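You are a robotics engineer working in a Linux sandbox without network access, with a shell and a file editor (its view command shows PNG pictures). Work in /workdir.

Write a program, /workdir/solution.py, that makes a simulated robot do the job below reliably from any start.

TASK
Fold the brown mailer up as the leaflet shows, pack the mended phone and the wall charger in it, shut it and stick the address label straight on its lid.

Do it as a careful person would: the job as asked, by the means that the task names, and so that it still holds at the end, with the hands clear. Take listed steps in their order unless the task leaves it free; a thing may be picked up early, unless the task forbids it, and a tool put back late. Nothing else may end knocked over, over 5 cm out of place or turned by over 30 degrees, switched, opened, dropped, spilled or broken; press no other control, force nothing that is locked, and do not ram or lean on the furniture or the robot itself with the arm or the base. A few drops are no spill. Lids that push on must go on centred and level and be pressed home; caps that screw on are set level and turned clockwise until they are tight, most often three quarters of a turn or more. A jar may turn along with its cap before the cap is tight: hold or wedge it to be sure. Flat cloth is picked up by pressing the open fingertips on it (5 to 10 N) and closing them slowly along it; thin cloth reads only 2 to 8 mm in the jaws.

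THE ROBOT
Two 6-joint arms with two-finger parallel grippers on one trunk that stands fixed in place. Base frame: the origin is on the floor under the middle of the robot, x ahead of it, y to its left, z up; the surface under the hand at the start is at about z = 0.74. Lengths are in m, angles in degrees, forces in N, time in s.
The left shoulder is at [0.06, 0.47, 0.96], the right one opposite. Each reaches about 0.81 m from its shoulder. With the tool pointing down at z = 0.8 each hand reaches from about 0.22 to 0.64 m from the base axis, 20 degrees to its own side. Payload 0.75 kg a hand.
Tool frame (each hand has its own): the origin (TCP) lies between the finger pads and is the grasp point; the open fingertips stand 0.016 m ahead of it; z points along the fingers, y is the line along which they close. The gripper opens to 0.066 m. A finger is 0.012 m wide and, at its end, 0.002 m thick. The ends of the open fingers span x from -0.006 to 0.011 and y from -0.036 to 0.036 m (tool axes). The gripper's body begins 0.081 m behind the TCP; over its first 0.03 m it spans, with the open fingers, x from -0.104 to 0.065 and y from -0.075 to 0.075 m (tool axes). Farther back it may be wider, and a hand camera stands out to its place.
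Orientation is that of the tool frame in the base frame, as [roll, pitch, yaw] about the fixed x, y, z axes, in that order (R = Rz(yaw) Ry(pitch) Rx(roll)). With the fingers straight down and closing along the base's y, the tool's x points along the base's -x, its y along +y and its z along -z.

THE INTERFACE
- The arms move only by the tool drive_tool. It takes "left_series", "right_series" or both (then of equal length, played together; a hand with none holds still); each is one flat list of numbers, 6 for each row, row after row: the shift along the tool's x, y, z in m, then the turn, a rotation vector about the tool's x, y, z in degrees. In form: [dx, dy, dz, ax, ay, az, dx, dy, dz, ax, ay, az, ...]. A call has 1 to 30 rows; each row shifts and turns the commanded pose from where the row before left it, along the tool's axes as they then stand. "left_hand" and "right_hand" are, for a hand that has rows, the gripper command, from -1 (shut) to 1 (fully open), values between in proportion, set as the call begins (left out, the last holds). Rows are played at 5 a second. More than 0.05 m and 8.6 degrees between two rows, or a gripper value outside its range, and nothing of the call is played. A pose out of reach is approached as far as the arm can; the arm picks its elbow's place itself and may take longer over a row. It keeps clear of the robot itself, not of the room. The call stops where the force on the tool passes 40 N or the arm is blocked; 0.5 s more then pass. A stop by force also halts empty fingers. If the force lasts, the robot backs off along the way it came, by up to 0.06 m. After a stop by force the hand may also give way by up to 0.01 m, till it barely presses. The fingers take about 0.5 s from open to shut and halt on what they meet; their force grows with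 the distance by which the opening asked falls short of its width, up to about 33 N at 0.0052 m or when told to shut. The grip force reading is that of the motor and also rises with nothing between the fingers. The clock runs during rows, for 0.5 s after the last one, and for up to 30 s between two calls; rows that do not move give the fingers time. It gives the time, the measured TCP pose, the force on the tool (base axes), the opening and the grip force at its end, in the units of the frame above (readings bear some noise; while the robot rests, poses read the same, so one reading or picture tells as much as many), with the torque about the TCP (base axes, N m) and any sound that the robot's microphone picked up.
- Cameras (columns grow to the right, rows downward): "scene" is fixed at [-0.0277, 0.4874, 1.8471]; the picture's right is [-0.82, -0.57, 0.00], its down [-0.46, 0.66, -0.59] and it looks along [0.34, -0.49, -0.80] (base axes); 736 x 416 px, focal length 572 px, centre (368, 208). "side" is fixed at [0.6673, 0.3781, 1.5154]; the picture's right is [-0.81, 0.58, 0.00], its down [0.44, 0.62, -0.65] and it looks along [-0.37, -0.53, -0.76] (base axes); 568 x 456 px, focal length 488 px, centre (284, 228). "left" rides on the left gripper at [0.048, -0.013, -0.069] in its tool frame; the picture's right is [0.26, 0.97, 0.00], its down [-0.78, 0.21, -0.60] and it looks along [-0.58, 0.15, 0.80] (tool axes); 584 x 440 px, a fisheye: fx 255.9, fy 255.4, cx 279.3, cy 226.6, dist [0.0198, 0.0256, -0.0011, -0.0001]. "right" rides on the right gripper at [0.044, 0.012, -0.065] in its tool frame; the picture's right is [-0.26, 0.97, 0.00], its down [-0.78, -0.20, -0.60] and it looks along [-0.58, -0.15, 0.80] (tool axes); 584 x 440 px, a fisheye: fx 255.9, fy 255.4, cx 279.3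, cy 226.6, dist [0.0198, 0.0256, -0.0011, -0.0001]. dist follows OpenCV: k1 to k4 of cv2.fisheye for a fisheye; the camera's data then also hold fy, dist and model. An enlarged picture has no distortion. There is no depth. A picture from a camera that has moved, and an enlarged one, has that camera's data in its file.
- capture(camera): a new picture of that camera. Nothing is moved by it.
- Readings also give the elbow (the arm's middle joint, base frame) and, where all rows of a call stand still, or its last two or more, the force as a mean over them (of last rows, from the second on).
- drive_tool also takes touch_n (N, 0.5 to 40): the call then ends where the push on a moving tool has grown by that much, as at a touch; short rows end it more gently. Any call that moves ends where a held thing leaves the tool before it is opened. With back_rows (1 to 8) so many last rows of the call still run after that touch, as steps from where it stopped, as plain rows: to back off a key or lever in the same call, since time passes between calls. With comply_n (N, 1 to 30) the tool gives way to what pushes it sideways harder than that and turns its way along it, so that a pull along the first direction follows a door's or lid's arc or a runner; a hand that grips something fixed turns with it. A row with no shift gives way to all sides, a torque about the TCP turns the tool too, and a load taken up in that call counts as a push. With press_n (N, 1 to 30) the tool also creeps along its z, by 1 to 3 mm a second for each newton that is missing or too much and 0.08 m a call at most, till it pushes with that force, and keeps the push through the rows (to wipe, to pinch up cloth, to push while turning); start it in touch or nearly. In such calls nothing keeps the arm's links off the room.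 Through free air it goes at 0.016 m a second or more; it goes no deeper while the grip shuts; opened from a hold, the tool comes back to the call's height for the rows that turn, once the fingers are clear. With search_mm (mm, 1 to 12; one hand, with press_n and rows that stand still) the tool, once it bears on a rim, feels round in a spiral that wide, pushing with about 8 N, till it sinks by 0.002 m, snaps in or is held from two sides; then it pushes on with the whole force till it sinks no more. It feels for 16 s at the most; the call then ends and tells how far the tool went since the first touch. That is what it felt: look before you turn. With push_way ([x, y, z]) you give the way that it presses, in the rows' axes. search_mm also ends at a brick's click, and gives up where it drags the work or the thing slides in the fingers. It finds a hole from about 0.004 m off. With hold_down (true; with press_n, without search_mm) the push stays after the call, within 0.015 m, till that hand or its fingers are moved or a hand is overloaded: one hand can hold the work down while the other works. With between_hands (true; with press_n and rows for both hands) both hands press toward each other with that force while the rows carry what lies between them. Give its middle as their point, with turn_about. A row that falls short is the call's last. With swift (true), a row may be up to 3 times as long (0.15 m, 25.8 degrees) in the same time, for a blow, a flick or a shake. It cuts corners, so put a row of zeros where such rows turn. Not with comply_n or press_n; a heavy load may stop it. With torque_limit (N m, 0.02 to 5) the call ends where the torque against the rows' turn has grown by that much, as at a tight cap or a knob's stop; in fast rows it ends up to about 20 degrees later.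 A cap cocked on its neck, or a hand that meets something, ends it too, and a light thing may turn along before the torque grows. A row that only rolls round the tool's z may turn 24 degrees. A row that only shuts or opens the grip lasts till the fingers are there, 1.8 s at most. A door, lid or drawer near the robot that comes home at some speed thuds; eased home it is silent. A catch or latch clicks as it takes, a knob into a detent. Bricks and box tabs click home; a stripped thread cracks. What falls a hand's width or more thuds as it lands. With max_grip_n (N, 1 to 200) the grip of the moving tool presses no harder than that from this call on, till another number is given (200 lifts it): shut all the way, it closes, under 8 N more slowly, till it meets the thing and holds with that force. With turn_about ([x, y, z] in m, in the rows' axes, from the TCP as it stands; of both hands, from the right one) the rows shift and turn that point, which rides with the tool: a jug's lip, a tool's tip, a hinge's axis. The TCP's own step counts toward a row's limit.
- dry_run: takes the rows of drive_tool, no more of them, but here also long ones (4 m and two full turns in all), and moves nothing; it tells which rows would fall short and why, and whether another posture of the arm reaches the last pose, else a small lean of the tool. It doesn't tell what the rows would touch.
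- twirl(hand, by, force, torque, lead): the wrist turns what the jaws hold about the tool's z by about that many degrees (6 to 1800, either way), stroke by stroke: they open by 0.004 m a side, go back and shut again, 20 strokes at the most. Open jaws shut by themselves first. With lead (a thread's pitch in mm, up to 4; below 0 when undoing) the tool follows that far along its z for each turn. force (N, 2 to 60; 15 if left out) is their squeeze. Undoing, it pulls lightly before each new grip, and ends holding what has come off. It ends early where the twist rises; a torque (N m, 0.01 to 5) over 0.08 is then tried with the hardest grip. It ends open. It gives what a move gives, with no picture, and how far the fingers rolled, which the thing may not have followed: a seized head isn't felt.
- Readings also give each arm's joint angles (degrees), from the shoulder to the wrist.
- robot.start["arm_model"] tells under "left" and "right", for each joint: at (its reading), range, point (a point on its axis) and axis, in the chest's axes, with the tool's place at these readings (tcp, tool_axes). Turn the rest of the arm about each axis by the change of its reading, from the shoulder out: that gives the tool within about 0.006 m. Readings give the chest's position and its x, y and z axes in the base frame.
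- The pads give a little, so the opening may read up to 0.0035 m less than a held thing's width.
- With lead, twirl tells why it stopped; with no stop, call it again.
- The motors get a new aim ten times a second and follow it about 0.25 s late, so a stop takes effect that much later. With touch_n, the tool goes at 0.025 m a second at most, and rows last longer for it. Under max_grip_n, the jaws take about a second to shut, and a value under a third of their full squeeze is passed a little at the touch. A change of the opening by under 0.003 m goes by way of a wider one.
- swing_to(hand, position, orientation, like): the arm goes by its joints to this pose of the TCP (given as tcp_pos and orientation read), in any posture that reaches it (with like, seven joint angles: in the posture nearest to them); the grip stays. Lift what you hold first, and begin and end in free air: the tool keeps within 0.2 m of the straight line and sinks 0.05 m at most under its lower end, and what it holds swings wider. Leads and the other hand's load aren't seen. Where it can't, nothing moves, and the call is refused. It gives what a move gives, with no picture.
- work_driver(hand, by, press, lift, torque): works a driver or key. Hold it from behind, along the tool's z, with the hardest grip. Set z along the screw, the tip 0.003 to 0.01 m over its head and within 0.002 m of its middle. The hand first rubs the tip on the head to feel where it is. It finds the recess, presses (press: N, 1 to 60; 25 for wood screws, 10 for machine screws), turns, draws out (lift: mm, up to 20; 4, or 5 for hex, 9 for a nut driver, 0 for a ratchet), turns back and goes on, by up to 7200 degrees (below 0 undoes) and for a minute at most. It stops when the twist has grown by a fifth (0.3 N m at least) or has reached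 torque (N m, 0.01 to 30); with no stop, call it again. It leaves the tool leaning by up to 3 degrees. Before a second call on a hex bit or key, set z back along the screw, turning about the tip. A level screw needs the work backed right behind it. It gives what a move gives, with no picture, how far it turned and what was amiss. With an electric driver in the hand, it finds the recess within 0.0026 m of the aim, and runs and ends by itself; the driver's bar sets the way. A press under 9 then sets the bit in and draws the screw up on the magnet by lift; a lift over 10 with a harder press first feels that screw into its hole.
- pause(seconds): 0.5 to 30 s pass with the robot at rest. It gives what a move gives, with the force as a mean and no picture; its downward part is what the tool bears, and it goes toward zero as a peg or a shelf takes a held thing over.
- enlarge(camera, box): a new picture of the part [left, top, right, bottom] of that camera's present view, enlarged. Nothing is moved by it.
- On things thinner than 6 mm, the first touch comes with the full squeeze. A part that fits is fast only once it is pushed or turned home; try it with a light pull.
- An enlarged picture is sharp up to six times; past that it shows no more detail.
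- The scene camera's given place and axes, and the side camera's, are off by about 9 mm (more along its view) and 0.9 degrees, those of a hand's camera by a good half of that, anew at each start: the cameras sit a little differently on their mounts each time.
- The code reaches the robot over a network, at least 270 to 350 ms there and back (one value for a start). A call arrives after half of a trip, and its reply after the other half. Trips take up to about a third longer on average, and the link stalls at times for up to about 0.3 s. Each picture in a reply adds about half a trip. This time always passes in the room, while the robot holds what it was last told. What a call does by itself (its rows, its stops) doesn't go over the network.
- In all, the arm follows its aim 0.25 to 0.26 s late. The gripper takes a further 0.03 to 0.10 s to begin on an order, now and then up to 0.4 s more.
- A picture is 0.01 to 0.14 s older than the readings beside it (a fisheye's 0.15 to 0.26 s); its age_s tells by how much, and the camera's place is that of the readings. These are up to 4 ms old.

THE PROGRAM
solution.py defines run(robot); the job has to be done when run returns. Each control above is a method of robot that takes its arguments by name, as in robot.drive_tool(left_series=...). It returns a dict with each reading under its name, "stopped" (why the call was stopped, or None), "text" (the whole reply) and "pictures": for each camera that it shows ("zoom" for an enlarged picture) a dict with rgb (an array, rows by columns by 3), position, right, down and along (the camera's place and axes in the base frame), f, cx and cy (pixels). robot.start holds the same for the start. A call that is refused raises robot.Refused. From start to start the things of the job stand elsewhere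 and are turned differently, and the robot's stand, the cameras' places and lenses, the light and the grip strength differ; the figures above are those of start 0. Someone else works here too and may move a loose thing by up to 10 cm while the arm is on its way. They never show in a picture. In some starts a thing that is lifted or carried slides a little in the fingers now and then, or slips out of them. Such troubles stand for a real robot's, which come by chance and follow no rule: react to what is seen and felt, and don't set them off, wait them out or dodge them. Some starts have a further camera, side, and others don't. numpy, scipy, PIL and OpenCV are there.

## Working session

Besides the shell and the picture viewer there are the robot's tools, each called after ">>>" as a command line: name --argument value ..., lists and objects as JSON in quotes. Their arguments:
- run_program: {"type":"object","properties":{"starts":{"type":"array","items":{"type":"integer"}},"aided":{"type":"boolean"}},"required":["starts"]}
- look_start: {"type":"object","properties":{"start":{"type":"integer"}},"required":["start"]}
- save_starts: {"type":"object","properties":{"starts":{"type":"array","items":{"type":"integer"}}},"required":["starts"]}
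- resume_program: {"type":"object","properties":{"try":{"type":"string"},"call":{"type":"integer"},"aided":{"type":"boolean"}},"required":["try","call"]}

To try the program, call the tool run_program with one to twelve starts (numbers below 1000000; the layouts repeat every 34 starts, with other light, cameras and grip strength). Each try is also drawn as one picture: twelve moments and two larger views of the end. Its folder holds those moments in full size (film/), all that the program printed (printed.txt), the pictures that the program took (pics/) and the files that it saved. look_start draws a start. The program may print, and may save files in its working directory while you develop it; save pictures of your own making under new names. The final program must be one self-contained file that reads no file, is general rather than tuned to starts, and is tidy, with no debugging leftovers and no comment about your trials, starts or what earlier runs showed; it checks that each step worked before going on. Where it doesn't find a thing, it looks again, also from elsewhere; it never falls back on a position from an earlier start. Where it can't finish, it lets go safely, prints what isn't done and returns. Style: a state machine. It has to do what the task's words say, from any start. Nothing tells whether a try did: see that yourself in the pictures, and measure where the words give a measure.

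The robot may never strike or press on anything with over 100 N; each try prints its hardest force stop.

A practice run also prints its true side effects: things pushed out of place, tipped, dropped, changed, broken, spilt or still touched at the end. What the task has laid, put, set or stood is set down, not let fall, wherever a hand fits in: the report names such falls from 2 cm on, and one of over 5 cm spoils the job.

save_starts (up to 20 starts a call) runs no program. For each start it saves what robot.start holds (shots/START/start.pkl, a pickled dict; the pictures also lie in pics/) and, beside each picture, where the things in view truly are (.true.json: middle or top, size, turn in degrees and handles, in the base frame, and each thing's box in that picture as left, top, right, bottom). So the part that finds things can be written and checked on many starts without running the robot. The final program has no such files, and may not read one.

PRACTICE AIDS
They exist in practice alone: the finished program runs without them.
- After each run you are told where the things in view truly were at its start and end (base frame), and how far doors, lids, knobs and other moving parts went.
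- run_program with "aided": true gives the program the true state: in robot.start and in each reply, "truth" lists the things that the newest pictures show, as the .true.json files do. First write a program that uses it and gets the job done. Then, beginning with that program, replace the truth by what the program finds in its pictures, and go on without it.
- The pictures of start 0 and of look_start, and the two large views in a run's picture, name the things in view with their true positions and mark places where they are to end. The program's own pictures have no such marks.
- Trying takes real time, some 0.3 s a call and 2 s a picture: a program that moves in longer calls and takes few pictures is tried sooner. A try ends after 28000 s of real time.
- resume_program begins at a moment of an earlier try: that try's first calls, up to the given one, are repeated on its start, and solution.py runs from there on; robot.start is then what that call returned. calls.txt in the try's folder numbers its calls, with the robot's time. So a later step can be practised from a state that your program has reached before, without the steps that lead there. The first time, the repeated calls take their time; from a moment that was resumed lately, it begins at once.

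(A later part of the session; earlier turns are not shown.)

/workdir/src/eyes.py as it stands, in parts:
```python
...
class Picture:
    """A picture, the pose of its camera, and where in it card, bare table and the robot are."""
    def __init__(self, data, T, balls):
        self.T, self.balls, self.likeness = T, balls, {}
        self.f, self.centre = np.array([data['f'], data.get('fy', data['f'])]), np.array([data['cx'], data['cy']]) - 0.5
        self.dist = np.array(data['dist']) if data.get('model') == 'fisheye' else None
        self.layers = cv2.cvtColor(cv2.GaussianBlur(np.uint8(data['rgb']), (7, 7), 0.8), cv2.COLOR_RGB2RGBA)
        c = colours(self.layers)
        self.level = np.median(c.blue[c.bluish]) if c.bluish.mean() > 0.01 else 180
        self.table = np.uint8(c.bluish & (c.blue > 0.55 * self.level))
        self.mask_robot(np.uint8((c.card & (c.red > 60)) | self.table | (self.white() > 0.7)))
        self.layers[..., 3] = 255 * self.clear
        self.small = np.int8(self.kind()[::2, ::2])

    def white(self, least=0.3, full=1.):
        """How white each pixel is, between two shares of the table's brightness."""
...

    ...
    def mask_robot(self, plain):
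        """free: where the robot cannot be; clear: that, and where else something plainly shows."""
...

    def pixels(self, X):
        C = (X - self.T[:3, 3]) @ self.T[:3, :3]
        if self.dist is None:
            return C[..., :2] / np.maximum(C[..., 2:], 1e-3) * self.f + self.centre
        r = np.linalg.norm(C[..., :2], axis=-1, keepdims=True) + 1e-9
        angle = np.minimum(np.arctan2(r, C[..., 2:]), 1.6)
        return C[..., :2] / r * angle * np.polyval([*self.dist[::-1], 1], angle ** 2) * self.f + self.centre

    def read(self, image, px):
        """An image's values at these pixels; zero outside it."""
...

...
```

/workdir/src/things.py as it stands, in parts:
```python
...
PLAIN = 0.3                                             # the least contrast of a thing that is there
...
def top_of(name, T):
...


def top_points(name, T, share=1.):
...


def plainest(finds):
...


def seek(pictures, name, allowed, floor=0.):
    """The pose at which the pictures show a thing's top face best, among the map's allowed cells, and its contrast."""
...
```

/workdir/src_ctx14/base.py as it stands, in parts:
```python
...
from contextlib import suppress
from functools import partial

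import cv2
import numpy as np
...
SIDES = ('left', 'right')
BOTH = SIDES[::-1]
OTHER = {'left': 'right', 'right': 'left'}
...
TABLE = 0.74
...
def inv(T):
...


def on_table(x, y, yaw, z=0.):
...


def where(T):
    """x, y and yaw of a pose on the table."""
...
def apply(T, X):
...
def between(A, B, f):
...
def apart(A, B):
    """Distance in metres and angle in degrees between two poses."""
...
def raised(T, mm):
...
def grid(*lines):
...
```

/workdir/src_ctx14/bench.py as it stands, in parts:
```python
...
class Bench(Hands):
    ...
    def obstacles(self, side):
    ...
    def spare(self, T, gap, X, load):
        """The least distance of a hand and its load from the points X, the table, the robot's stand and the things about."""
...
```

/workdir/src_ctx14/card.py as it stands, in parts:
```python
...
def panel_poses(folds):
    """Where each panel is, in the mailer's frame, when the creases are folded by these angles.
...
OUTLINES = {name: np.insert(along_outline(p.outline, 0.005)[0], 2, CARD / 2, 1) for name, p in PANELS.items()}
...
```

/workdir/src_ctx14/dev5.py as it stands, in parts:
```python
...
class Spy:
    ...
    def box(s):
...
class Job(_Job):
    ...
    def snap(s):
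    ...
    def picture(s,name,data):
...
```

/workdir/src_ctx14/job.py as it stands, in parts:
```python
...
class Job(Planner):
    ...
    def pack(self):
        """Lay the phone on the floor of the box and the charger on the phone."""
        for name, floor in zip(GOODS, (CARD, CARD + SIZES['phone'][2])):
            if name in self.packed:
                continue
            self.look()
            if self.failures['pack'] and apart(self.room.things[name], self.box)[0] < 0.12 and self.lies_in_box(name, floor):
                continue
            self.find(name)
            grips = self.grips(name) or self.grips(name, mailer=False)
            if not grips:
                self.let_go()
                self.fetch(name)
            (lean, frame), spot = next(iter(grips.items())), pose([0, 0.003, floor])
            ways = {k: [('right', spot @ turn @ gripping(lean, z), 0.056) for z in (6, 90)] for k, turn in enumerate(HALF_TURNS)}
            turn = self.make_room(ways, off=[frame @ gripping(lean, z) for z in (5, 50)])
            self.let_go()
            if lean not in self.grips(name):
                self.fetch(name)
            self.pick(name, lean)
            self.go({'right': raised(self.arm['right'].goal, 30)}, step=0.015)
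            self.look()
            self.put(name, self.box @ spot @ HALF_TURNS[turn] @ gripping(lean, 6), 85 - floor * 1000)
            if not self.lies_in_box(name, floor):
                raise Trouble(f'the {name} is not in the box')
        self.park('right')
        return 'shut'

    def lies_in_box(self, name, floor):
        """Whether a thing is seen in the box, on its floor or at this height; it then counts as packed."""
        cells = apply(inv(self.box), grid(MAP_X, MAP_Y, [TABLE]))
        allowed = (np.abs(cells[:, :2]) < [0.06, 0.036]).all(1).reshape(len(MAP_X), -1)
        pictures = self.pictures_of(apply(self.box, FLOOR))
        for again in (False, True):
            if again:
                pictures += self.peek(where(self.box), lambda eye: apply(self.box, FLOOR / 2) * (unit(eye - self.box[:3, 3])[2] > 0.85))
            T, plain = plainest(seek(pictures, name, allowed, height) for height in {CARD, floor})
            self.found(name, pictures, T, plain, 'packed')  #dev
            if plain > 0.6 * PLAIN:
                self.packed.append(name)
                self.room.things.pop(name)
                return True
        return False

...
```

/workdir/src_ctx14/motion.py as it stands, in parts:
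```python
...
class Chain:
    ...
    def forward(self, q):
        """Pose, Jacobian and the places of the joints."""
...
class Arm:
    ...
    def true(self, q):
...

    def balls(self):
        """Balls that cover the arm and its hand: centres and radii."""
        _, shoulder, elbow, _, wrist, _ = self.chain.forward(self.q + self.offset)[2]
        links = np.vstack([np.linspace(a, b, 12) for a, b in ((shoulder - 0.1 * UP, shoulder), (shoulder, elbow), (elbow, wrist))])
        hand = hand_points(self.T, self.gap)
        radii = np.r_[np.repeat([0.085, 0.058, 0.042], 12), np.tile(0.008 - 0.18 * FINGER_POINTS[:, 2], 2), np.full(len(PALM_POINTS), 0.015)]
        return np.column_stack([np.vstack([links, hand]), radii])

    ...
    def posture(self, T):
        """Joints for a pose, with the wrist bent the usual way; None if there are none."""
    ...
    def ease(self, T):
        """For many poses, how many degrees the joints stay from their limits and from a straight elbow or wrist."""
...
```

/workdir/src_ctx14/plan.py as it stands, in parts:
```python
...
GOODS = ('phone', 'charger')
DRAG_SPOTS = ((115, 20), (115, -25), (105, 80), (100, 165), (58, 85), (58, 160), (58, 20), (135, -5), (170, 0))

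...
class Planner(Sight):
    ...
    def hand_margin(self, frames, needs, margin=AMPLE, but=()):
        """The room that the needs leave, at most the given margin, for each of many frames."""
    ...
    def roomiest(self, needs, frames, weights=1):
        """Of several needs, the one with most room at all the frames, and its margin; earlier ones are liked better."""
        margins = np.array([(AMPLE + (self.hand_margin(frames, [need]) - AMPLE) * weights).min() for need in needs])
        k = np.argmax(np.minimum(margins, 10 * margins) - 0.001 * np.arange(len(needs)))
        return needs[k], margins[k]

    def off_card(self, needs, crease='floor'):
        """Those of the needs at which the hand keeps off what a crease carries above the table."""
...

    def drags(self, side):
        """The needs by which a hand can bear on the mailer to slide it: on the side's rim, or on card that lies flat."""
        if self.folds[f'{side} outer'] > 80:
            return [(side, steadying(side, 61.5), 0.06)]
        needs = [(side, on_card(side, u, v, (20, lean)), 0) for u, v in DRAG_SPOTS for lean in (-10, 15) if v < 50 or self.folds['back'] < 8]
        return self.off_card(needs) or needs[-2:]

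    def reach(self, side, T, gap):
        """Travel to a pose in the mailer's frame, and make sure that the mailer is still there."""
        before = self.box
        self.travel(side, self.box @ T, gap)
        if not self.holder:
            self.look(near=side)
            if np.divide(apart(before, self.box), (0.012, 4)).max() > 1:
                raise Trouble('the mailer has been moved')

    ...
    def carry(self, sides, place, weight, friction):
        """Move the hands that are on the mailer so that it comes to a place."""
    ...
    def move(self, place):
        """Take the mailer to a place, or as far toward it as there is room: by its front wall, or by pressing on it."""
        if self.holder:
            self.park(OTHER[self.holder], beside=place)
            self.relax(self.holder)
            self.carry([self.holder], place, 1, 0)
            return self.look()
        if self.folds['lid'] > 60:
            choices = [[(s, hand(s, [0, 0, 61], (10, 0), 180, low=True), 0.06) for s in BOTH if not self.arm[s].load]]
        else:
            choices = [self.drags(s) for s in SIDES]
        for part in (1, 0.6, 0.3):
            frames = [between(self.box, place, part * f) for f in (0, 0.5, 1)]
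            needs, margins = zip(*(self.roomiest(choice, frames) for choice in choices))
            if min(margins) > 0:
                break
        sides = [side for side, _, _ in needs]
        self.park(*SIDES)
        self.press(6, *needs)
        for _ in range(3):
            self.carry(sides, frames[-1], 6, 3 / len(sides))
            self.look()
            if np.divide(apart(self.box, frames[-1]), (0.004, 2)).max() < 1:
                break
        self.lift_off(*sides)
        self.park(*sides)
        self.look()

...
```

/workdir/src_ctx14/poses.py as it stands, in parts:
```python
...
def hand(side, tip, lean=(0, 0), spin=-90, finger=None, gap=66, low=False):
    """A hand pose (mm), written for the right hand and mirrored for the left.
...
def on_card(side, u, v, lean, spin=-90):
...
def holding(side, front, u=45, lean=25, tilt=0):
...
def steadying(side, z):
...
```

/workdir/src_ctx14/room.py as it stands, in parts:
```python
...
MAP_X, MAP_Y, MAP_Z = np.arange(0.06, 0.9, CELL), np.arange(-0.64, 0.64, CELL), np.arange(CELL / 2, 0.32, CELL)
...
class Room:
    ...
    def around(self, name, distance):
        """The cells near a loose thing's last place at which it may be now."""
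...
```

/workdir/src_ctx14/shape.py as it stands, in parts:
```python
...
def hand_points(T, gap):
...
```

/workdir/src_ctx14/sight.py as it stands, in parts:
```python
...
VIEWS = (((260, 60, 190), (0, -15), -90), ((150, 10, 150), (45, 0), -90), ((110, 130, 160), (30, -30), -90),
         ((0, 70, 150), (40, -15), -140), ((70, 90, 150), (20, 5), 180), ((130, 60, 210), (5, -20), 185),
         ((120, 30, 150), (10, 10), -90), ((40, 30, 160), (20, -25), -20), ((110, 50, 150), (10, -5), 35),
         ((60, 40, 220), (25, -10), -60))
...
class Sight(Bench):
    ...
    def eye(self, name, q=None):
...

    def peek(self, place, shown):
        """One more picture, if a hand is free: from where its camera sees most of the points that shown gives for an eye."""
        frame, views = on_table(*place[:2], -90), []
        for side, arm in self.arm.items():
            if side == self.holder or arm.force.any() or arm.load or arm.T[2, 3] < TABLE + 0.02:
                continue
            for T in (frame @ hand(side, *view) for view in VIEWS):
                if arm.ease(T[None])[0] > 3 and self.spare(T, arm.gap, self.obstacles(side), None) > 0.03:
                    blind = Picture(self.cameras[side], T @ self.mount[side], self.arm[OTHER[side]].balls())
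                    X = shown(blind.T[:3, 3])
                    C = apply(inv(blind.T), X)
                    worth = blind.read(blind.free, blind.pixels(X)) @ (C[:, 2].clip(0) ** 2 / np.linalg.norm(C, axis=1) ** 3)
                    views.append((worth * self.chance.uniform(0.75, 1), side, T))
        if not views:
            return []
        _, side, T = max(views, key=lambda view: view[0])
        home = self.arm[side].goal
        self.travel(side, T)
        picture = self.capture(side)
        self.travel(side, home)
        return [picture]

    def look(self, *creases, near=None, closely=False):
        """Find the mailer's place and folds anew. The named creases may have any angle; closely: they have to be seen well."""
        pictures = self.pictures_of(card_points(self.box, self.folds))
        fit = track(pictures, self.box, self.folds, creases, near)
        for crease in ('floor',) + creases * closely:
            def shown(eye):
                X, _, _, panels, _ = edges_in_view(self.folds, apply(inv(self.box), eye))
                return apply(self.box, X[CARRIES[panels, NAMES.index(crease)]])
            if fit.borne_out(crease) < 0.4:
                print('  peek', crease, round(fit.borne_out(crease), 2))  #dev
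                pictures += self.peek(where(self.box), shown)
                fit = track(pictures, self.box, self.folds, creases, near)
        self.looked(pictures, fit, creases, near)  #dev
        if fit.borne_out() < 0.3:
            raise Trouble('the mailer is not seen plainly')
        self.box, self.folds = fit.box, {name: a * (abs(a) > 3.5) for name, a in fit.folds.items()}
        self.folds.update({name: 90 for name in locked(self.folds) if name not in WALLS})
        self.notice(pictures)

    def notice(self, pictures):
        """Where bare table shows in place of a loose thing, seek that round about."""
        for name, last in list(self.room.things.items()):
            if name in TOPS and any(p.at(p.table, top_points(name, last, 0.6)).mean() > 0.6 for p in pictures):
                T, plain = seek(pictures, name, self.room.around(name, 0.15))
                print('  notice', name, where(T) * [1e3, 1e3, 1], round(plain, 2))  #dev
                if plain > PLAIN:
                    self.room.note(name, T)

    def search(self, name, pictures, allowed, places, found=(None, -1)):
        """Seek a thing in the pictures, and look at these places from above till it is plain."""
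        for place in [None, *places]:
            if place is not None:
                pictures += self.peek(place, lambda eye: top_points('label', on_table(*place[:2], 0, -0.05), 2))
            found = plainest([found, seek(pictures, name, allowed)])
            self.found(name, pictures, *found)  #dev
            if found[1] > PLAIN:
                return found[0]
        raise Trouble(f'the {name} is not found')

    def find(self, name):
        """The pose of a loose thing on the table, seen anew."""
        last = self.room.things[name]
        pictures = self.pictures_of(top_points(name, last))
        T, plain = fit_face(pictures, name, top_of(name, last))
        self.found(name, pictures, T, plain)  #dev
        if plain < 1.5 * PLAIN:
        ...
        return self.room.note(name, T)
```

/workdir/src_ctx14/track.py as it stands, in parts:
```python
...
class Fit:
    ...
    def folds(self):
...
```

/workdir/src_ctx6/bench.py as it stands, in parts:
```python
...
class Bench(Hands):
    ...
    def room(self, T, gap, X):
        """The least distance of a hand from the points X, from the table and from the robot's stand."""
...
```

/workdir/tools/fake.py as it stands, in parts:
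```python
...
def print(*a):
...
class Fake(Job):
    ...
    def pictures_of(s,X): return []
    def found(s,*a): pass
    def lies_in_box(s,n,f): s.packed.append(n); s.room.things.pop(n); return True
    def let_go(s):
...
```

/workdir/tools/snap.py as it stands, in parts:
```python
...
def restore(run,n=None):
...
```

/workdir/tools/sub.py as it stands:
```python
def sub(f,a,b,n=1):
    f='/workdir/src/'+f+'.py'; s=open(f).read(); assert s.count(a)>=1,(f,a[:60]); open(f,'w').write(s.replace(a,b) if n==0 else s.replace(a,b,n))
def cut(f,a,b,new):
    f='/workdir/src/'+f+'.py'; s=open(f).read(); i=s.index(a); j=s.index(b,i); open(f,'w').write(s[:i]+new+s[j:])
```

View /workdir/view/a.png

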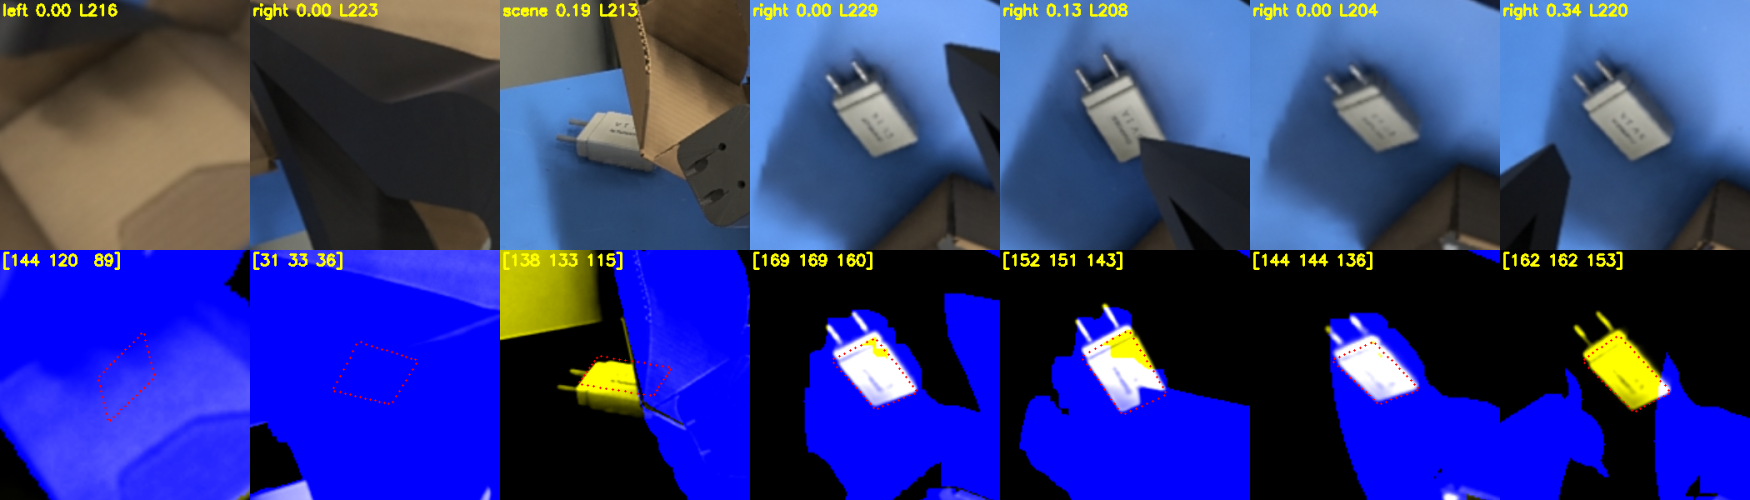

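```bash
cd /workdir; export OMP_NUM_THREADS=1; cat tools/snap.py; cat > /tmp/e2.py <<'E'
exec(open('/workdir/tools/sub.py').read())
sub('eyes',"self.mask_robot(np.uint8((c.card & (c.red > 60)) | self.table | (self.white() > 0.7)))",
"self.mask_robot(np.uint8((c.card & (c.red > 60)) | (c.bluish & (c.blue > 0.42 * self.level)) | (self.white() > 0.33)))")
sub('eyes',"""    def pixels(self, X):""","""    def mask_mailer(self, box, folds, spot):
        \"\"\"Leave out where panels stand between the camera and a spot.\"\"\"
        for name, T in panel_poses(folds).items():
            if np.prod(apply(inv(box @ T), [self.T[:3, 3], spot])[:, 2]) < 0:
                for mask in (self.free, self.clear):
                    cv2.fillPoly(mask, [np.int32(self.pixels(apply(box @ T, OUTLINES[name])).clip(-999, 2000))], 0)
        return self

    def pixels(self, X):""")
sub('motion',"""    def balls(self):
        \"\"\"Balls that cover the arm and its hand: centres and radii.\"\"\"
        _, shoulder, elbow, _, wrist, _ = self.chain.forward(self.q + self.offset)[2]""","""    def balls(self, q=None):
        \"\"\"Balls that cover the arm and its hand, where they are or at joint angles q: centres and radii.\"\"\"
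        q = self.q if q is None else q
        _, shoulder, elbow, _, wrist, _ = self.chain.forward(q + self.offset)[2]""")
sub('motion',"hand = hand_points(self.T, self.gap)\n        radii","hand = hand_points(self.true(q), self.gap)\n        radii")
cut('sight',"    def peek(self, place, shown):","        if not views:","""    def pictures_past(self, X):
        \"\"\"Such pictures, without what the mailer hides of the points.\"\"\"
        return [p.mask_mailer(self.box, self.folds, X.mean(0)) for p in self.pictures_of(X)]

    def peek(self, X, shown=None):
        \"\"\"One more picture, if a hand is free: from where its camera best sees the points X, or what shown gives for an eye.\"\"\"
        frame, views = on_table(*X.mean(0)[:2], -90), []
        masked = lambda picture: picture if shown else picture.mask_mailer(self.box, self.folds, X.mean(0))
        for side, arm in self.arm.items():
            if side == self.holder or arm.force.any() or arm.load or arm.T[2, 3] < TABLE + 0.02:
                continue
            for T in (frame @ hand(side, *view) for view in VIEWS):
                if arm.ease(T[None])[0] > 3 and self.spare(T, arm.gap, self.obstacles(side), None) > 0.03:
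                    balls = np.vstack([arm.balls(arm.posture(T)), self.arm[OTHER[side]].balls()])
                    blind = masked(Picture(self.cameras[side], T @ self.mount[side], balls))
                    Y = shown(blind.T[:3, 3]) if shown else X
                    C = apply(inv(blind.T), Y)
                    worth = blind.read(blind.free, blind.pixels(Y)) @ (C[:, 2].clip(0) ** 2 / np.linalg.norm(C, axis=1) ** 3)
                    views.append((worth * self.chance.uniform(0.75, 1), side, T))
""")
sub('sight',"        return [picture]\n","        return [masked(picture)]\n")
sub('sight',"self.peek(where(self.box), shown)","self.peek(self.box[None, :3, 3], shown)")
sub('sight',"pictures += self.peek(place, lambda eye: top_points('label', on_table(*place[:2], 0, -0.05), 2))","pictures += self.peek(top_points('label', on_table(*place[:2], 0, -0.05), 1.5))")
sub('sight',"pictures = self.pictures_of(top_points(name, last))","pictures = self.pictures_past(top_points(name, last))")
sub('sight',"""                T, plain = seek(pictures, name, self.room.around(name, 0.15))""","""                spot = top_of(name, last)[:3, 3]
                T, plain = seek([p.mask_mailer(self.box, self.folds, spot) for p in pictures], name, self.room.around(name, 0.15))""")
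cut('job',"    def lies_in_box(","            T, plain = plainest(seek(pictures, name, allowed, height)","""    def lies_in_box(self, name, floor, least):
        \"\"\"Whether a thing is seen so plainly in the box, on its floor or at this height; it then counts as packed.\"\"\"
        cells = apply(inv(self.box), grid(MAP_X, MAP_Y, [TABLE]))
        allowed = (np.abs(cells[:, :2]) < [0.06, 0.036]).all(1).reshape(len(MAP_X), -1)
        middle = top_points('phone', raised(self.box, 1000 * floor))
        pictures = self.pictures_past(middle)
        for again in (False, True):
            if again:
                pictures += self.peek(middle)
""")
sub('job',"            if plain > 0.6 * PLAIN:\n                self.packed","            if plain > least:\n                self.packed")
sub('job',"and self.lies_in_box(name, floor):","and self.lies_in_box(name, floor, PLAIN):")
sub('job',"if not self.lies_in_box(name, floor):","if not self.lies_in_box(name, floor, 0.6 * PLAIN):")
E
python3 /tmp/e2.py; sed -i 's/def lies_in_box(s,n,f)/def lies_in_box(s,n,f,l)/' tools/fake.py
cat > /tmp/d1.py <<'E'
exec(open('/workdir/tools/snap.py').read())
G=[restore('085_start%d'%k,n) for k,n in ((1,365),(9,526),(30,414),(2,487))]
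for g in G:
    print(where(g.box),{k:round(v) for k,v in g.folds.items() if v})
    place=on_table(.3375,g.box[1,3],-90)
    print(' holds',[(s[0],u,t,*(g.hand_margin([g.box,place],[(s,holding(s,g.folds['front'],u,25,t),.036)])*1000).round()) for s in SIDES for u in (45,0,-45) for t in (0,6,15)])
for side in SIDES:
    R=[]
    for u,v in ((115,0),(115,20),(135,-5),(135,20),(170,0),(170,25),(195,0),(195,25)):
      for lu in (10,20,35):
        for lv in (-10,0,15,30):
          for spin in (-90,-135,180,135,-45,0):
            n=(side,on_card(side,u,v,(lu,lv),spin),0)
            m=[min(g.hand_margin([g.box,on_table(.3375,g.box[1,3],-90)],[n]))*1000 if g.off_card([n]) else -99 for g in G]
            R.append((min(m),u,v,lu,lv,spin))
    R.sort(reverse=True); print(side,[tuple(round(x) for x in r) for r in R[:24]])
E
python3 /tmp/d1.py 2>&1 | sed 's/np.float64//g' | cut -c1-900
```

```text
exec(open('/workdir/tools/env.py').read()); import zlib
def restore(run,n=None):
    snaps,keep=pickle.load(open(f'/workdir/runs/{run}/snaps.pkl','rb')); n=max(k for k in snaps if n is None or k<=n)
    class R: start={**start(0),**pickle.loads(zlib.decompress(keep))}
    g=Job(R); d=pickle.loads(zlib.decompress(snaps[n])); d.pop('truth')
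    for h,a in d.pop('arms').items(): g.arm[h].__dict__.update(a)
    th=d.pop('things'); g.__dict__.update(d); g.room=Room(d['relief'][0],np.float32(d['relief'][1]),d['relief'][2]); g.room.things=th; return g
def show_room(g,extra=()):
    t,h,_=g.relief; im=np.zeros(t.shape+(3,),np.float32); im[t]=(40,60,160); im[h>0]=np.clip(80+np.float32(h[h>0])[:,None]*800,0,255)
    im=np.ascontiguousarray(cv2.resize(im,None,fx=3,fy=3,interpolation=0))
    def dots(X,c):
        for x in X: cv2.circle(im,(int((x[1]-MAP_Y[0])/CELL*3),int((x[0]-MAP_X[0])/CELL*3)),1,c,-1)
    dots(card_points(g.box,g.folds),(200,140,60))
    for n,T in g.room.things.items(): dots(apply(T,footprint(n)),(255,0,0))
    for X in extra: dots(X,(0,255,0))
    return im[::-1,::-1]
[  0.272  -0.04  -95.671] {'front': 70, 'back': 92, 'left front ear': -12, 'left back ear': -26, 'right front ear': -11, 'right back ear': -27}
 holds [('l', 45, 0, (-42.0), (16.0)), ('l', 45, 6, (-31.0), (16.0)), ('l', 45, 15, (-13.0), (16.0)), ('l', 0, 0, (-45.0), (16.0)), ('l', 0, 6, (-33.0), (16.0)), ('l', 0, 15, (-13.0), (16.0)), ('l', -45, 0, (-54.0), (16.0)), ('l', -45, 6, (-41.0), (16.0)), ('l', -45, 15, (-19.0), (16.0)), ('r', 45, 0, (-65.0), (16.0)), ('r', 45, 6, (-50.0), (16.0)), ('r', 45, 15, (-29.0), (16.0)), ('r', 0, 0, (-58.0), (16.0)), ('r', 0, 6, (-41.0), (16.0)), ('r', 0, 15, (-21.0), (16.0)), ('r', -45, 0, (-49.0), (16.0)), ('r', -45, 6, (-33.0), (16.0)), ('r', -45, 15, (-21.0), (16.0))]
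[  0.252  -0.026 -97.284] {'front': 82, 'back': 92, 'lid': -7, 'left front ear': -12, 'left back ear': -31, 'right front ear': -8, 'right back ear': -31}
 holds [('l', 45, 0, (-55.0), (16.0)), ('l', 45, 6, (-41.0), (16.0)), ('l', 45, 15, (-20.0), (16.0)), ('l', 0, 0, (-66.0), (16.0)), ('l', 0, 6, (-53.0), (16.0)), ('l', 0, 15, (-31.0), (16.0)), ('l', -45, 0, (-67.0), (16.0)), ('l', -45, 6, (-59.0), (16.0)), ('l', -45, 15, (-42.0), (16.0)), ('r', 45, 0, (-89.0), (16.0)), ('r', 45, 6, (-77.0), (16.0)), ('r', 45, 15, (-55.0), (16.0)), ('r', 0, 0, (-80.0), (16.0)), ('r', 0, 6, (-65.0), (16.0)), ('r', 0, 15, (-44.0), (16.0)), ('r', -45, 0, (-69.0), (16.0)), ('r', -45, 6, (-54.0), (16.0)), ('r', -45, 15, (-33.0), (16.0))]
[  0.265  -0.003 -95.002] {'front': 71, 'back': 92, 'lid': -5, 'left front ear': -9, 'left back ear': -31, 'right front ear': -10, 'right back ear': -31}
 holds [('l', 45, 0, (-50.0), (16.0)), ('l', 45, 6, (-37.0), (16.0)), ('l', 45, 15, (-15.0), (16.0)), ('l', 0, 0, (-58.0), (16.0)), ('l', 0, 6, (-45.0), (16.0)), ('l', 0, 15, (-23.0), (16.0)), ('l', -45, 0, (-66.0), (16.0)), ('l', -45, 6, (-53.0), (16.0)), ('l', -45, 15, (-31.0), (16.0)), ('r', 45, 0, (-76.0), (16.0)), ('r', 45, 6, (-61.0), (16.0)), ('r', 45, 15, (-40.0), (16.0)), ('r', 0, 0, (-68.0), (16.0)), ('r', 0, 6, (-53.0), (16.0)), ('r', 0, 15, (-32.0), (16.0)), ('r', -45, 0, (-61.0), (16.0)), ('r', -45, 6, (-45.0), (16.0)), ('r', -45, 15, (-24.0), (16.0))]
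[   0.272   -0.043 -101.111] {'front': 82, 'back': 93, 'lid': -6, 'left front ear': -18, 'left back ear': -34, 'right front ear': -13, 'right back ear': -34}
 holds [('l', 45, 0, (-42.0), (16.0)), ('l', 45, 6, (-29.0), (16.0)), ('l', 45, 15, (2.0), (16.0)), ('l', 0, 0, (-42.0), (16.0)), ('l', 0, 6, (-29.0), (16.0)), ('l', 0, 15, (-13.0), (16.0)), ('l', -45, 0, (-43.0), (16.0)), ('l', -45, 6, (-29.0), (16.0)), ('l', -45, 15, (-13.0), (16.0)), ('r', 45, 0, (-64.0), (16.0)), ('r', 45, 6, (-49.0), (16.0)), ('r', 45, 15, (-27.0), (16.0)), ('r', 0, 0, (-48.0), (16.0)), ('r', 0, 6, (-33.0), (16.0)), ('r', 0, 15, (-21.0), (16.0)), ('r', -45, 0, (-42.0), (16.0)), ('r', -45, 6, (-33.0), (16.0)), ('r', -45, 15, (-13.0), (16.0))]
left [(14, 170, 0, 10, -10, -90), (9, 170, 0, 10, -10, -135), (8, 195, 0, 10, -10, -135), (7, 170, 0, 10, 0, 180), (6, 195, 0, 10, -10, -90), (5, 135, -5, 35, -10, -90), (4, 135, -5, 20, 0, -90), (3, 115, 0, 35, -10, -90), (2, 195, 0, 10, 0, -135), (2, 170, 0, 10, 0, -90), (1, 135, 20, 20, -10, 180), (0, 135, -5, 20, 0, 180), (0, 170, 25, 10, -10, -90), (-1, 195, 0, 10, 0, 135), (-1, 170, 0, 20, 0, -90), (-1, 170, 0, 35, -10, -90), (-1, 170, 0, 10, 0, 135), (-1, 195, 0, 20, -10, -90), (-1, 135, -5, 20, -10, -90), (-2, 195, 0, 20, -10, -135), (-2, 195, 0, 20, -10, 0), (-2, 170, 0, 20, -10, -90), (-2, 135, -5, 20, 0, 0), (-2, 170, 0, 20, -10, -135)]
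right [(16, 195, 25, 20, 15, 180), (16, 195, 25, 20, 15, -45), (16, 195, 25, 20, 15, -90), (16, 195, 25, 10, 30, 180), (16, 195, 25, 10, 30, -45), (16, 195, 25, 10, 30, -135), (16, 195, 25, 10, 15, 180), (16, 195, 25, 10, 15, -45), (16, 195, 25, 10, 15, -90), (16, 195, 25, 10, 15, -135), (16, 195, 0, 10, 30, 180), (16, 195, 0, 10, 30, -45), (16, 195, 0, 10, 30, -135), (16, 170, 25, 20, 30, 180), (16, 170, 25, 20, 15, 180), (16, 170, 25, 20, 15, -45), (16, 170, 25, 20, 15, -135), (16, 170, 25, 10, 15, -45), (16, 170, 0, 20, 30, 180), (16, 170, 0, 20, 30, -45), (16, 170, 0, 10, 30, -45), (16, 195, 0, 20, 30, 180), (14, 195, 25, 20, 15, -135), (14, 195, 25, 20, 30, 180)]
```

```bash
cd /workdir; export OMP_NUM_THREADS=1; cat > /tmp/e3.py <<'E'
exec(open('/workdir/tools/sub.py').read())
cut('plan',"    def drags(self, side):","    def reach(self","""    def drags(self):
        \"\"\"Ways to bear on the mailer to slide it, with two shut hands or one open one: for each hand the needs to choose from.\"\"\"
        if self.folds['lid'] > 60:
            return [[[(s, hand(s, [0, 0, 61], (10, 0), 180, low=True), 0.06) for s in BOTH if not self.arm[s].load]]]
        pair, single = [], []
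        for s in SIDES:
            if self.folds[f'{s} outer'] > 80:
                pair.append([(s, steadying(s, 61.5), 0.06)])
                single += pair[-1]
            else:
                spots = [(u, v) for u, v in DRAG_SPOTS if v < 50 or self.folds['back'] < 8]
                pair.append(self.off_card([(s, on_card(s, *spot, *way), 0) for way in DRAG_LEANS for spot in spots]))
                single += [(s, on_card(s, u, 0, (lean, 0), 180), 0.06) for u, lean in ((160, 25), (170, 10))]
        return [pair, [single]] if all(pair) else [[single]]

""")
sub('plan',"(58, 20), (135, -5), (170, 0))","(58, 20), (135, -5), (170, 0), (185, 25))\nDRAG_LEANS = (((20, -10), -90), ((20, 15), -90), ((10, -10), -90), ((20, 15), 180), ((10, -10), -135))")
sub('plan',"k = np.argmax(np.minimum(margins, 10 * margins) - 0.001 * np.arange(len(needs)))","k = np.argmax(np.minimum(margins, 10 * margins) - np.linspace(0, 0.011, len(needs)))")
cut('plan',"        if self.folds['lid'] > 60:\n            choices","        sides = [side for side, _, _ in needs]","""        plans = []
        for part, choices in product((1, 0.6, 0.3), self.drags()):
            frames = [between(self.box, place, part * f) for f in (0, 0.5, 1)]
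            needs, margins = zip(*(self.roomiest(choice, frames) for choice in choices))
            plans.append((min(margins), needs, frames[-1]))
            if min(margins) > 0:
                break
        _, needs, place = max(plans, key=lambda plan: plan[0])
        print('drag', len(plans), [(s[0], (T[:3, 3] * 1000).round()[:2], g) for s, T, g in needs], round(_ * 1000))  #dev
""")
sub('plan',"""            self.carry(sides, frames[-1], 6, 3 / len(sides))
            self.look()
            if np.divide(apart(self.box, frames[-1]), (0.004, 2)).max() < 1:""","""            self.carry(sides, place, 6, 3 / len(sides))
            self.look()
            if np.divide(apart(self.box, place), (0.004, 2)).max() < 1:""")
sub('base',"from functools import partial\n","from functools import partial\nfrom itertools import product\n")
E
python3 /tmp/e3.py; cat > /tmp/d1.py <<'E'
exec(open('/workdir/tools/snap.py').read())
G=[restore('085_start%d'%k,n) for k,n in ((1,365),(9,526),(30,414),(2,487))]
class Halt(Exception): pass
def park(*a,**k): raise Halt
for g in G:
    g.park=park; t0=time.time()
    try: g.move(on_table(.3375,g.box[1,3],-90))
    except Halt: print(time.time()-t0)
E
python3 /tmp/d1.py; sed -i 's/    for name, T in panel_poses(folds).items():/    return picture.mask_mailer(box,folds,spot)\n&/' tools/evf.py; (timeout 560 python3 tools/evf.py 085_start3 085_start7 085_start25  > /tmp/f1.txt 2>&1 & timeout 560 python3 tools/evf.py 085_start6 085_start24 085_start4 > /tmp/f2.txt 2>&1; wait); cat /tmp/f1.txt /tmp/f2.txt
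```

```text
drag 1 [('l', array([-135.,   -5.]), 0), ('r', array([185.,  25.]), 0)] 12
0.1756899356842041
drag 1 [('l', array([-170.,    0.]), 0), ('r', array([185.,  25.]), 0)] 15
0.09085893630981445
drag 1 [('l', array([-170.,    0.]), 0), ('r', array([185.,  25.]), 0)] 14
0.08441996574401855
drag 1 [('l', array([-135.,   -5.]), 0), ('r', array([185.,  25.]), 0)] 16
0.09031248092651367
085_start3 2fp28 0.57/0.13 | 3fc28 0.69/0.11 | 69fp4 0.55/0.11 E(1,5,-0) | 104fp3 0.78/0.19 | 107fp4 0.70/0.12 | 109pp4 0.38/0.20 | 111fc3 0.26/0.21 | 113fc4 0.30/0.19 | 114fc5 0.40/0.19
085_start7 2fp34 0.68/0.11 | 3fc34 0.64/0.09 | 78fp2 0.15/0.15 E(27,-151,-33) | 81fp3 0.84/0.12 | 83pp3 0.59/0.15 | 85fc3 0.50/0.14 | 90fc2 0.89/0.40 | 92pc3 0.36/0.21 E(6,0,1)
085_start25 2fp30 0.63/0.11 | 3fc30 0.62/0.20 | 5fc3 0.71/0.23 | 6fc4 0.65/0.21 | 88fp3 0.81/0.34 | 96fp4 0.79/0.18 | 98pp3 0.53/0.08 | 100fc4 0.61/0.02 | 104pc4 0.42/0.23
085_start6 2fp26 0.46/0.09 | 3fc26 0.71/0.17 | 91fp4 0.63/0.20 | 95pp4 0.18/0.24 E(25,-35,-90) | 96pp5 0.11/0.24 E(20,1,-0) | 102fp3 0.34/0.14 | 105fp5 0.31/0.14
085_start24 2fp30 0.49/0.13 | 3fc30 0.64/0.06 | 5fp3 0.84/0.13 | 85fp3 0.90/0.15 E(2,4,0) | 89pp3 0.60/0.28 | 91fc4 0.77/0.07 | 93fc3 0.85/0.07 | 96pc3 0.45/0.34
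085_start4 2fp28 0.42/0.09 | 3fc28 0.73/0.13 | 5fc4 0.76/0.13 | 6fc3 0.83/0.14 | 7fp4 0.73/0.18 | 8fp2 0.90/0.06 | 72fp4 0.60/0.13 | 74fp3 0.63/0.14 | 76pp4 0.44/0.17 | 78fc3 0.87/0.06 | 86pc4 0.63/0.12
```

```bash
cd /workdir; for s in 7 24 25 4 3 6 9 2 30 1; do echo "#### $s"; grep "!!\|: \|peek\|notice\|STOP\|stuck\|inhand\|fetch\|aside" runs/085_start$s/out.txt | grep -v "!!\|not found\|cannot reach \[ 0.[23] -0.2" | cut -c1-170; done; awk '/== .* shut/{f=1} /take_label/{f=0} f' runs/085_start{7,24,25,4}/out.txt | cut -c1-130 | grep -v look
```

```text
#### 7
  #563 look64 b0.76 BAD{'Lfear': (81, 89)}
  #574 STOP stopped in row 1 (left hand): the held thing left the tool; the commanded pose is now the 
fetch charger [ 610.  -192.6 -127.4] [-36. -24.   0.] 16
  #747 look91 b0.76 BAD{'Rwing': (99, 92)}
  #802 look98 b0.78 BAD{'Rwing': (99, 92)}
  #811 look99 b0.66 BAD{'Rwing': (99, 92)}
  #816 look100 b0.67 BAD{'Rwing': (100, 92)}
  #822 look101 b0.71 BAD{'Rwing': (100, 92)}
  #841 inhand104 label [365.4 141.5   4.8] c0.00 due[0. 0. 0. 0. 0. 0.] err(-1,2,1,0.5)
  #844 look105 b0.72 Ltop>100 BAD{'Rwing': (100, 92)}
  #851 look106 b0.85 BAD{'Rwing': (100, 92)}
  #858 inhand107 label [401.2 -75.2 -89.1] c0.75 due[-2.5  3.6 -2.2 -5.   0.   0.6] err(1,1,-2,-0.7)
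  #874 look108 b0.73 BAD{'Rwing': (100, 92)}
  #902 look109 b0.78 lid>93/0.8 BAD{'Rwing': (100, 92)}
  #905 stuck110 label [385.8 -79.8 -87.8] c0.78 due[ 2.5 -3.   0.   0.   0.   1.9] err(-1,-1,-1,-1.9) inbox[17.3 -3.8 60. ] -0.3 t3
== #905 t1393 end {'Louter': 90, 'Ltop': 90, 'Lbear': 89, 'Linner': 89, 'Lfear': 89, 'back': 90, 'front': 89, 'Lwing': 91, 'lid': 93, 'Rfear': 89, 'Rinner': 90, 'Rtop': 8
#### 24
aside phone [   0.6   -0.2 -180. ] 0.07560588644075608 0.01420913526518883
  #165 STOP stopped in row 3 (left hand): the held thing left the tool; the commanded pose is now the 
stand_front: the front stands at 62 degrees
  #586 look65 b0.89 BAD{'Rfear': (81, 89)}
  #651 look71 b0.72 BAD{'Lfear': (81, 89)}
fetch charger [607.8 -99.1 -90.7] [-60. -36.   0.] 16
  #883 look100 b0.82 BAD{'front': (95, 88)}
  #909 STOP stopped in row 3 (right hand): the held thing left the tool; the commanded pose is now the
  #914 STOP stopped in row 2 (right hand): the held thing left the tool; the commanded pose is now the
  #988 inhand113 label [365.6 198.8   4.8] c0.00 due[0. 0. 0. 0. 0. 0.] err(-1,0,1,-0.3)
  #998 look115 b0.86 tuck>117 BAD{'tuck': (117, 83)}
  #1002 inhand116 label [399.8 -16.1 -90.1] c0.82 due[-2.5  1.7 -1.5 -3.8  0.   0.6] err(1,-0,0,-0.4)
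  #1022 look117 b0.85 BAD{'tuck': (116, 81)}
  #1055 stuck119 label [387.3 -17.1 -90.1] c0.79 due[-2.  -0.5  0.   0.   0.  -0. ] err(1,0,-1,-0.4) inbox[14.7 -0.8 60. ] -0.4 t3
== #1055 t1559 end {'Lbear': 89, 'Ltop': 88, 'Louter': 90, 'Linner': 91, 'Lwing': 90, 'Rfear': 89, 'Rtop': 90, 'Rinner': 90, 'Router': 90, 'back': 86, 'Lfear': 89, 'front
#### 25
aside charger [ 0.3 -0.3  0. ] 0.14625442864395968 0.00800000262260437
  #223 look25 b0.96 BAD{'Lfear': (0, -9)}
  #252 look30 b0.98 BAD{'Lfear': (0, -9)}
  #626 look75 b0.75 BAD{'Lfear': (76, 89)}
  peek right wing 0.38
fetch phone [ 236.1 -209.1  -56.2] [ 24. -12.   0.] -3
  #908 look111 b0.70 mv(6,2,-2) BAD{'back': (95, 87)}
  #949 inhand117 label [363.2 141.9   5.1] c0.00 due[0. 0. 0. 0. 0. 0.] err(-2,1,1,-0.5)
  #966 inhand120 label [398. -76. -90.] c0.89 due[-3.5  2.1 -0.8 -1.9  0.   1.3] err(1,-1,-0,-0.4)
  #1017 stuck123 label [383.4 -80.4 -88.7] c0.65 due[ 2.5 -4.5  0.   0.   0.   1.9] err(0,-0,-1,-2.7) inbox[18.7 -4.2 60. ] -0.7 t3
== #1017 t1527 end {'Rtop': 89, 'Rinner': 90, 'Router': 90, 'Rfear': 89, 'Rbear': 89, 'front': 89, 'Lbear': 89, 'Lwing': 92, 'Ltop': 90, 'Linner': 89, 'Louter': 90, 'Lfea
#### 4
aside charger [   0.5   -0.2 -180. ] 0.09962881675200293 0.005503518886864185
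aside phone [   0.6   -0.2 -180. ] 0.09558372936870844 0.00800000262260437
  #478 look50 b0.87 BAD{'Rfear': (79, 89)}
  #547 look57 b0.78 BAD{'Lfear': (75, 89)}
  #561 STOP stopped in row 1 (left hand): the held thing left the tool; the commanded pose is now the 
fold_sides: stopped in row 1 (left hand): the held thing left the tool; the commanded pose is now the measured one
  #573 look58 b0.73 Ltop>91 Linner>91 BAD{'Lfear': (76, 89)}
  #837 look93 b0.69 mv(8,9,-1) BAD{'back': (93, 86)}
  #876 inhand99 label [366.3 138.6   4.9] c0.00 due[0. 0. 0. 0. 0. 0.] err(-1,3,0,-1.0)
  #894 inhand102 label [401.7 -76.4 -90.3] c0.83 due[-3.   5.  -1.8 -3.8  0.   0.6] err(1,-1,0,-0.8)
  #945 stuck105 label [385.4 -78.9 -89.9] c0.69 due[ 0.5 -3.   0.   0.   0.   0.6] err(0,-1,-2,-1.1) inbox[16.  -3.8 59. ] -0.3 t3
== #945 t1446 end {'Lbear': 89, 'Louter': 90, 'Ltop': 83, 'back': 86, 'Linner': 96, 'Lwing': 91, 'Lfear': 89, 'Router': 90, 'Rtop': 88, 'lid': 97, 'Rinner': 92, 'Rbear': 
#### 3
  #207 STOP stopped in row 1 (left hand): the force on the tool passed its limit at 40 N (the readings
crease_back: stopped in row 1 (left hand): the force on the tool passed its limit at 40 N (the readings are from after the stop); the commanded pose is now the measured o
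aside phone [   0.6   -0.2 -120. ] 0.10670597530756362 0.00800000262260437
  #770 look91 b0.77 BAD{'Lfear': (77, 89)}
== #1064 t1756 end {'Lbear': 89, 'Lwing': 90, 'back': 84, 'Louter': 90, 'Ltop': 90, 'Rbear': 89, 'lid': -43, 'Rwing': 93, 'Linner': 90, 'Router': 90, 'Rtop': 90, 'Rinner'
#### 6
  #117 STOP stopped in row 2 (right hand): the held thing left the tool; the commanded pose is now the
  #617 STOP stopped in row 1 (right hand): the held thing left the tool; the commanded pose is now the
  #619 STOP stopped (right hand): the held thing left the tool; the commanded pose is now the measured
fold_sides: stopped in row 1 (right hand): the held thing left the tool; the commanded pose is now the measured one
  #666 look77 b0.76 BAD{'Lfear': (79, 89)}
pack: the phone is not in the box
  #840 look98 b0.78 Rwing>53 BAD{'Rwing': (53, 93)}
  #844 look99 b0.78 BAD{'Rwing': (53, 93)}
  #871 look108 b0.76 BAD{'Rwing': (54, 93)}
  #875 look109 b0.76 BAD{'Rwing': (54, 93)}
  #879 look110 b0.76 BAD{'Rwing': (54, 93)}
  #906 look119 b0.77 BAD{'Rwing': (54, 93)}
  #910 look120 b0.77 BAD{'Rwing': (53, 93)}
  #914 look121 b0.77 BAD{'Rwing': (53, 93)}
  #941 look130 b0.76 BAD{'Rwing': (54, 93)}
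  #945 look131 b0.76 BAD{'Rwing': (54, 93)}
== #945 t1473 end {'Louter': 90, 'Ltop': 90, 'Lbear': 89, 'Linner': 90, 'Lfear': 89, 'back': 83, 'Lwing': 91, 'front': 86, 'lid': -41, 'Rwing': 93, 'Rbear': 89, 'Rinner':
#### 9
aside phone [  0.5  -0.3 -90. ] 0.07412181091372992 0.006177304778248072
  #74 STOP stopped in row 10 (right hand): the held thing left the tool; the commanded pose is now th
crease_front: stopped in row 10 (right hand): the held thing left the tool; the commanded pose is now the measured one
  notice phone [ 400.8 -329.1  -71.3] 0.49
fetch charger [ 455.3 -295.1  -52.5] [24. -0.  0.] 16
aside phone [ 0.5 -0.4  0. ] 0.0032670310933975255 0.007759101137518883
  #263 look32 b0.96 BAD{'Lfear': (0, -9)}
== #589 t862 end {'Lfear': -14, 'Louter': 0, 'front': 83, 'Ltop': 0, 'Linner': 1, 'Rinner': 0, 'Lbear': -31, 'back': 92, 'Rbear': -31, 'Rwing': 0, 'Rtop': 0, 'Lwing': 1, 
#### 2
aside phone [   0.4   -0.4 -180. ] 0.08073239782931937 0.006622453022171891
  #225 look25 b0.97 BAD{'Lfear': (0, -14)}
  #232 look26 b0.97 mv(1,-6,-0) BAD{'Lfear': (0, -14)}
  #238 STOP stopped in row 1 (right hand): the force on the tool passed its limit at 40 N (the reading
crease_back: stopped in row 1 (right hand): the force on the tool passed its limit at 40 N (the readings are from after the stop); the commanded pose is now the measured 
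== #550 t790 end {'Louter': 0, 'Lfear': -19, 'Ltop': 0, 'Linner': 1, 'Lbear': -33, 'front': 83, 'Rwing': 0, 'Rbear': -33, 'back': 93, 'Rinner': 0, 'Rtop': 0, 'Lwing': 1, 
#### 30
fetch phone [ 230.1 -249.   -75.6] [108.  -0.   0.] 14
aside phone [   0.6   -0.3 -180. ] 0.056206281764236685 0.011999999552965164
== #465 t706 end {'Lfear': -10, 'Louter': 0, 'Ltop': 0, 'front': 72, 'Linner': 0, 'Rbear': -31, 'Lbear': -31, 'Router': 0, 'Rtop': 0, 'back': 92, 'Rinner': 0, 'Rwing': 1,
#### 1
== #428 t640 end {'Louter': 0, 'Ltop': 0, 'Lbear': -26, 'Linner': 1, 'Lfear': -12, 'back': 91, 'front': 72, 'Lwing': 1, 'lid': 0, 'Rwing': 0, 'Rbear': -26, 'tuck': -1, 'R
== #759 t1177 shut
room right None 16
 #772 lid 28 F0.3 r 22,-5,138 e(1,-0,2) g59.9/1 box(1,-2,-1) front=86 lid=27 tuck=70 Rwing=92
 #773 lid 35 F0.3 r 23,-11,123 e(2,-1,1) g54.4/2 box(1,-3,-1) lid=34 tuck=84
 #774 lid 42 F0.3 r 21,-14,110 e(0,-3,2) g54.4/1 box(1,-3,-2) lid=41 tuck=94
 #775 lid 49 F0.3 r 20,-15,100 e(-0,-3,3) g48.6/2 box(1,-3,-2) lid=48 tuck=106
 #776 lid 57 F0.3 r 20,-17,89 e(0,-5,3) g48.5/2 box(1,-3,-2) lid=55 tuck=112
 #777 lid 66 F0.3 r 19,-20,80 e(0,-4,3) g50.5/2 box(1,-3,-2) lid=62
 #778 lid 74 F0.3 r 19,-24,72 e(0,-5,1) g51.1/4 box(1,-3,-2) lid=72 tuck=104
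 #779 lid 80 F0.3 r 20,-27,70 e(0,-5,1) g50.3/2 box(1,-3,-2) lid=75 tuck=99
== #861 t1290 shut
room right [325.  -0. -85.] 16
room right [325.  -0. -85.] 16
 #904 lid 28 F0.3 r 22,-2,150 e(0,3,14) g63.3/9 back=91 front=88 lid=15 tuck=62 Rwing=92
 #905 lid 35 F0.3 r 22,-4,141 e(1,6,19) g62.1/10 tuck=76
 #906 lid 42 F0.3 r 22,-3,124 e(2,8,16) g60.9/9 lid=19 tuck=95
 #907 lid 49 F0.7 r 23,-3,111 e(3,8,14) g58.0/10 lid=23 tuck=108
 #908 lid 57 F1.2 r 22,-4,100 e(2,8,14) g54.3/8 lid=30 tuck=118
  #909 STOP stopped in row 3 (right hand): the held thing left the tool; the commanded pose is now the
 #913 lid 66 F0.6 r 20,-22,82 e(1,-7,5) g50.8/3 box(-1,-1,-2) lid=60 tuck=108
  #914 STOP stopped in row 2 (right hand): the held thing left the tool; the commanded pose is now the
 #918 lid 74 F0.3 r 20,-28,66 e(1,-8,-5) g49.7/0 lid=78 tuck=99
 #919 lid 80 F0.3 r 20,-28,65 e(0,-5,-3) g49.8/0 lid=81
== #853 t1291 shut
room right None 9
 #869 lid 28 F0.3 r 23,-2,149 e(2,4,13) g64.2/10 back=91 lid=15 tuck=61 Rwing=90
 #870 lid 35 F0.3 r 24,-1,137 e(3,9,14) g63.4/10 tuck=80
 #871 lid 42 F0.3 r 24,-1,120 e(4,11,11) g61.6/9 lid=18 tuck=98
 #872 lid 49 F0.9 r 24,-0,108 e(4,11,12) g58.3/8 lid=22 tuck=109
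 #873 lid 57 F1.5 r 23,-2,98 e(3,10,12) g54.6/9 lid=30 tuck=119
 #874 lid 66 F1.3 r 21,-17,83 e(2,-1,6) g50.6/4 lid=55 tuck=115
 #875 lid 74 F0.9 r 21,-23,70 e(2,-4,-2) g51.2/4 box(-0,-2,-1) lid=72 tuck=106
 #876 lid 80 F0.5 r 22,-26,66 e(3,-3,-2) g50.9/4 box(0,-2,-1) lid=78 tuck=99
== #778 t1219 shut
room right None 16
 #794 lid 28 F0.3 r 22,-7,140 e(0,-2,4) g57.2/1 back=91 lid=24 Rwing=92 tuck=66
 #795 lid 35 F0.3 r 22,-12,126 e(1,-2,4) g55.0/1 lid=30 tuck=79
 #796 lid 42 F0.3 r 21,-15,111 e(1,-3,3) g54.8/1 lid=38 tuck=91
 #797 lid 49 F0.3 r 19,-16,100 e(-1,-5,3) g49.9/1 lid=46 tuck=102
 #798 lid 57 F0.3 r 19,-17,88 e(-1,-5,2) g50.0/1 lid=54 tuck=108
 #799 lid 66 F0.3 r 18,-20,79 e(-1,-4,3) g50.1/2 lid=61
 #800 lid 74 F0.3 r 17,-23,71 e(-2,-4,-0) g50.1/2 lid=71 tuck=103
 #801 lid 80 F0.3 r 18,-24,70 e(-1,-2,1) g49.5/0 lid=75
```

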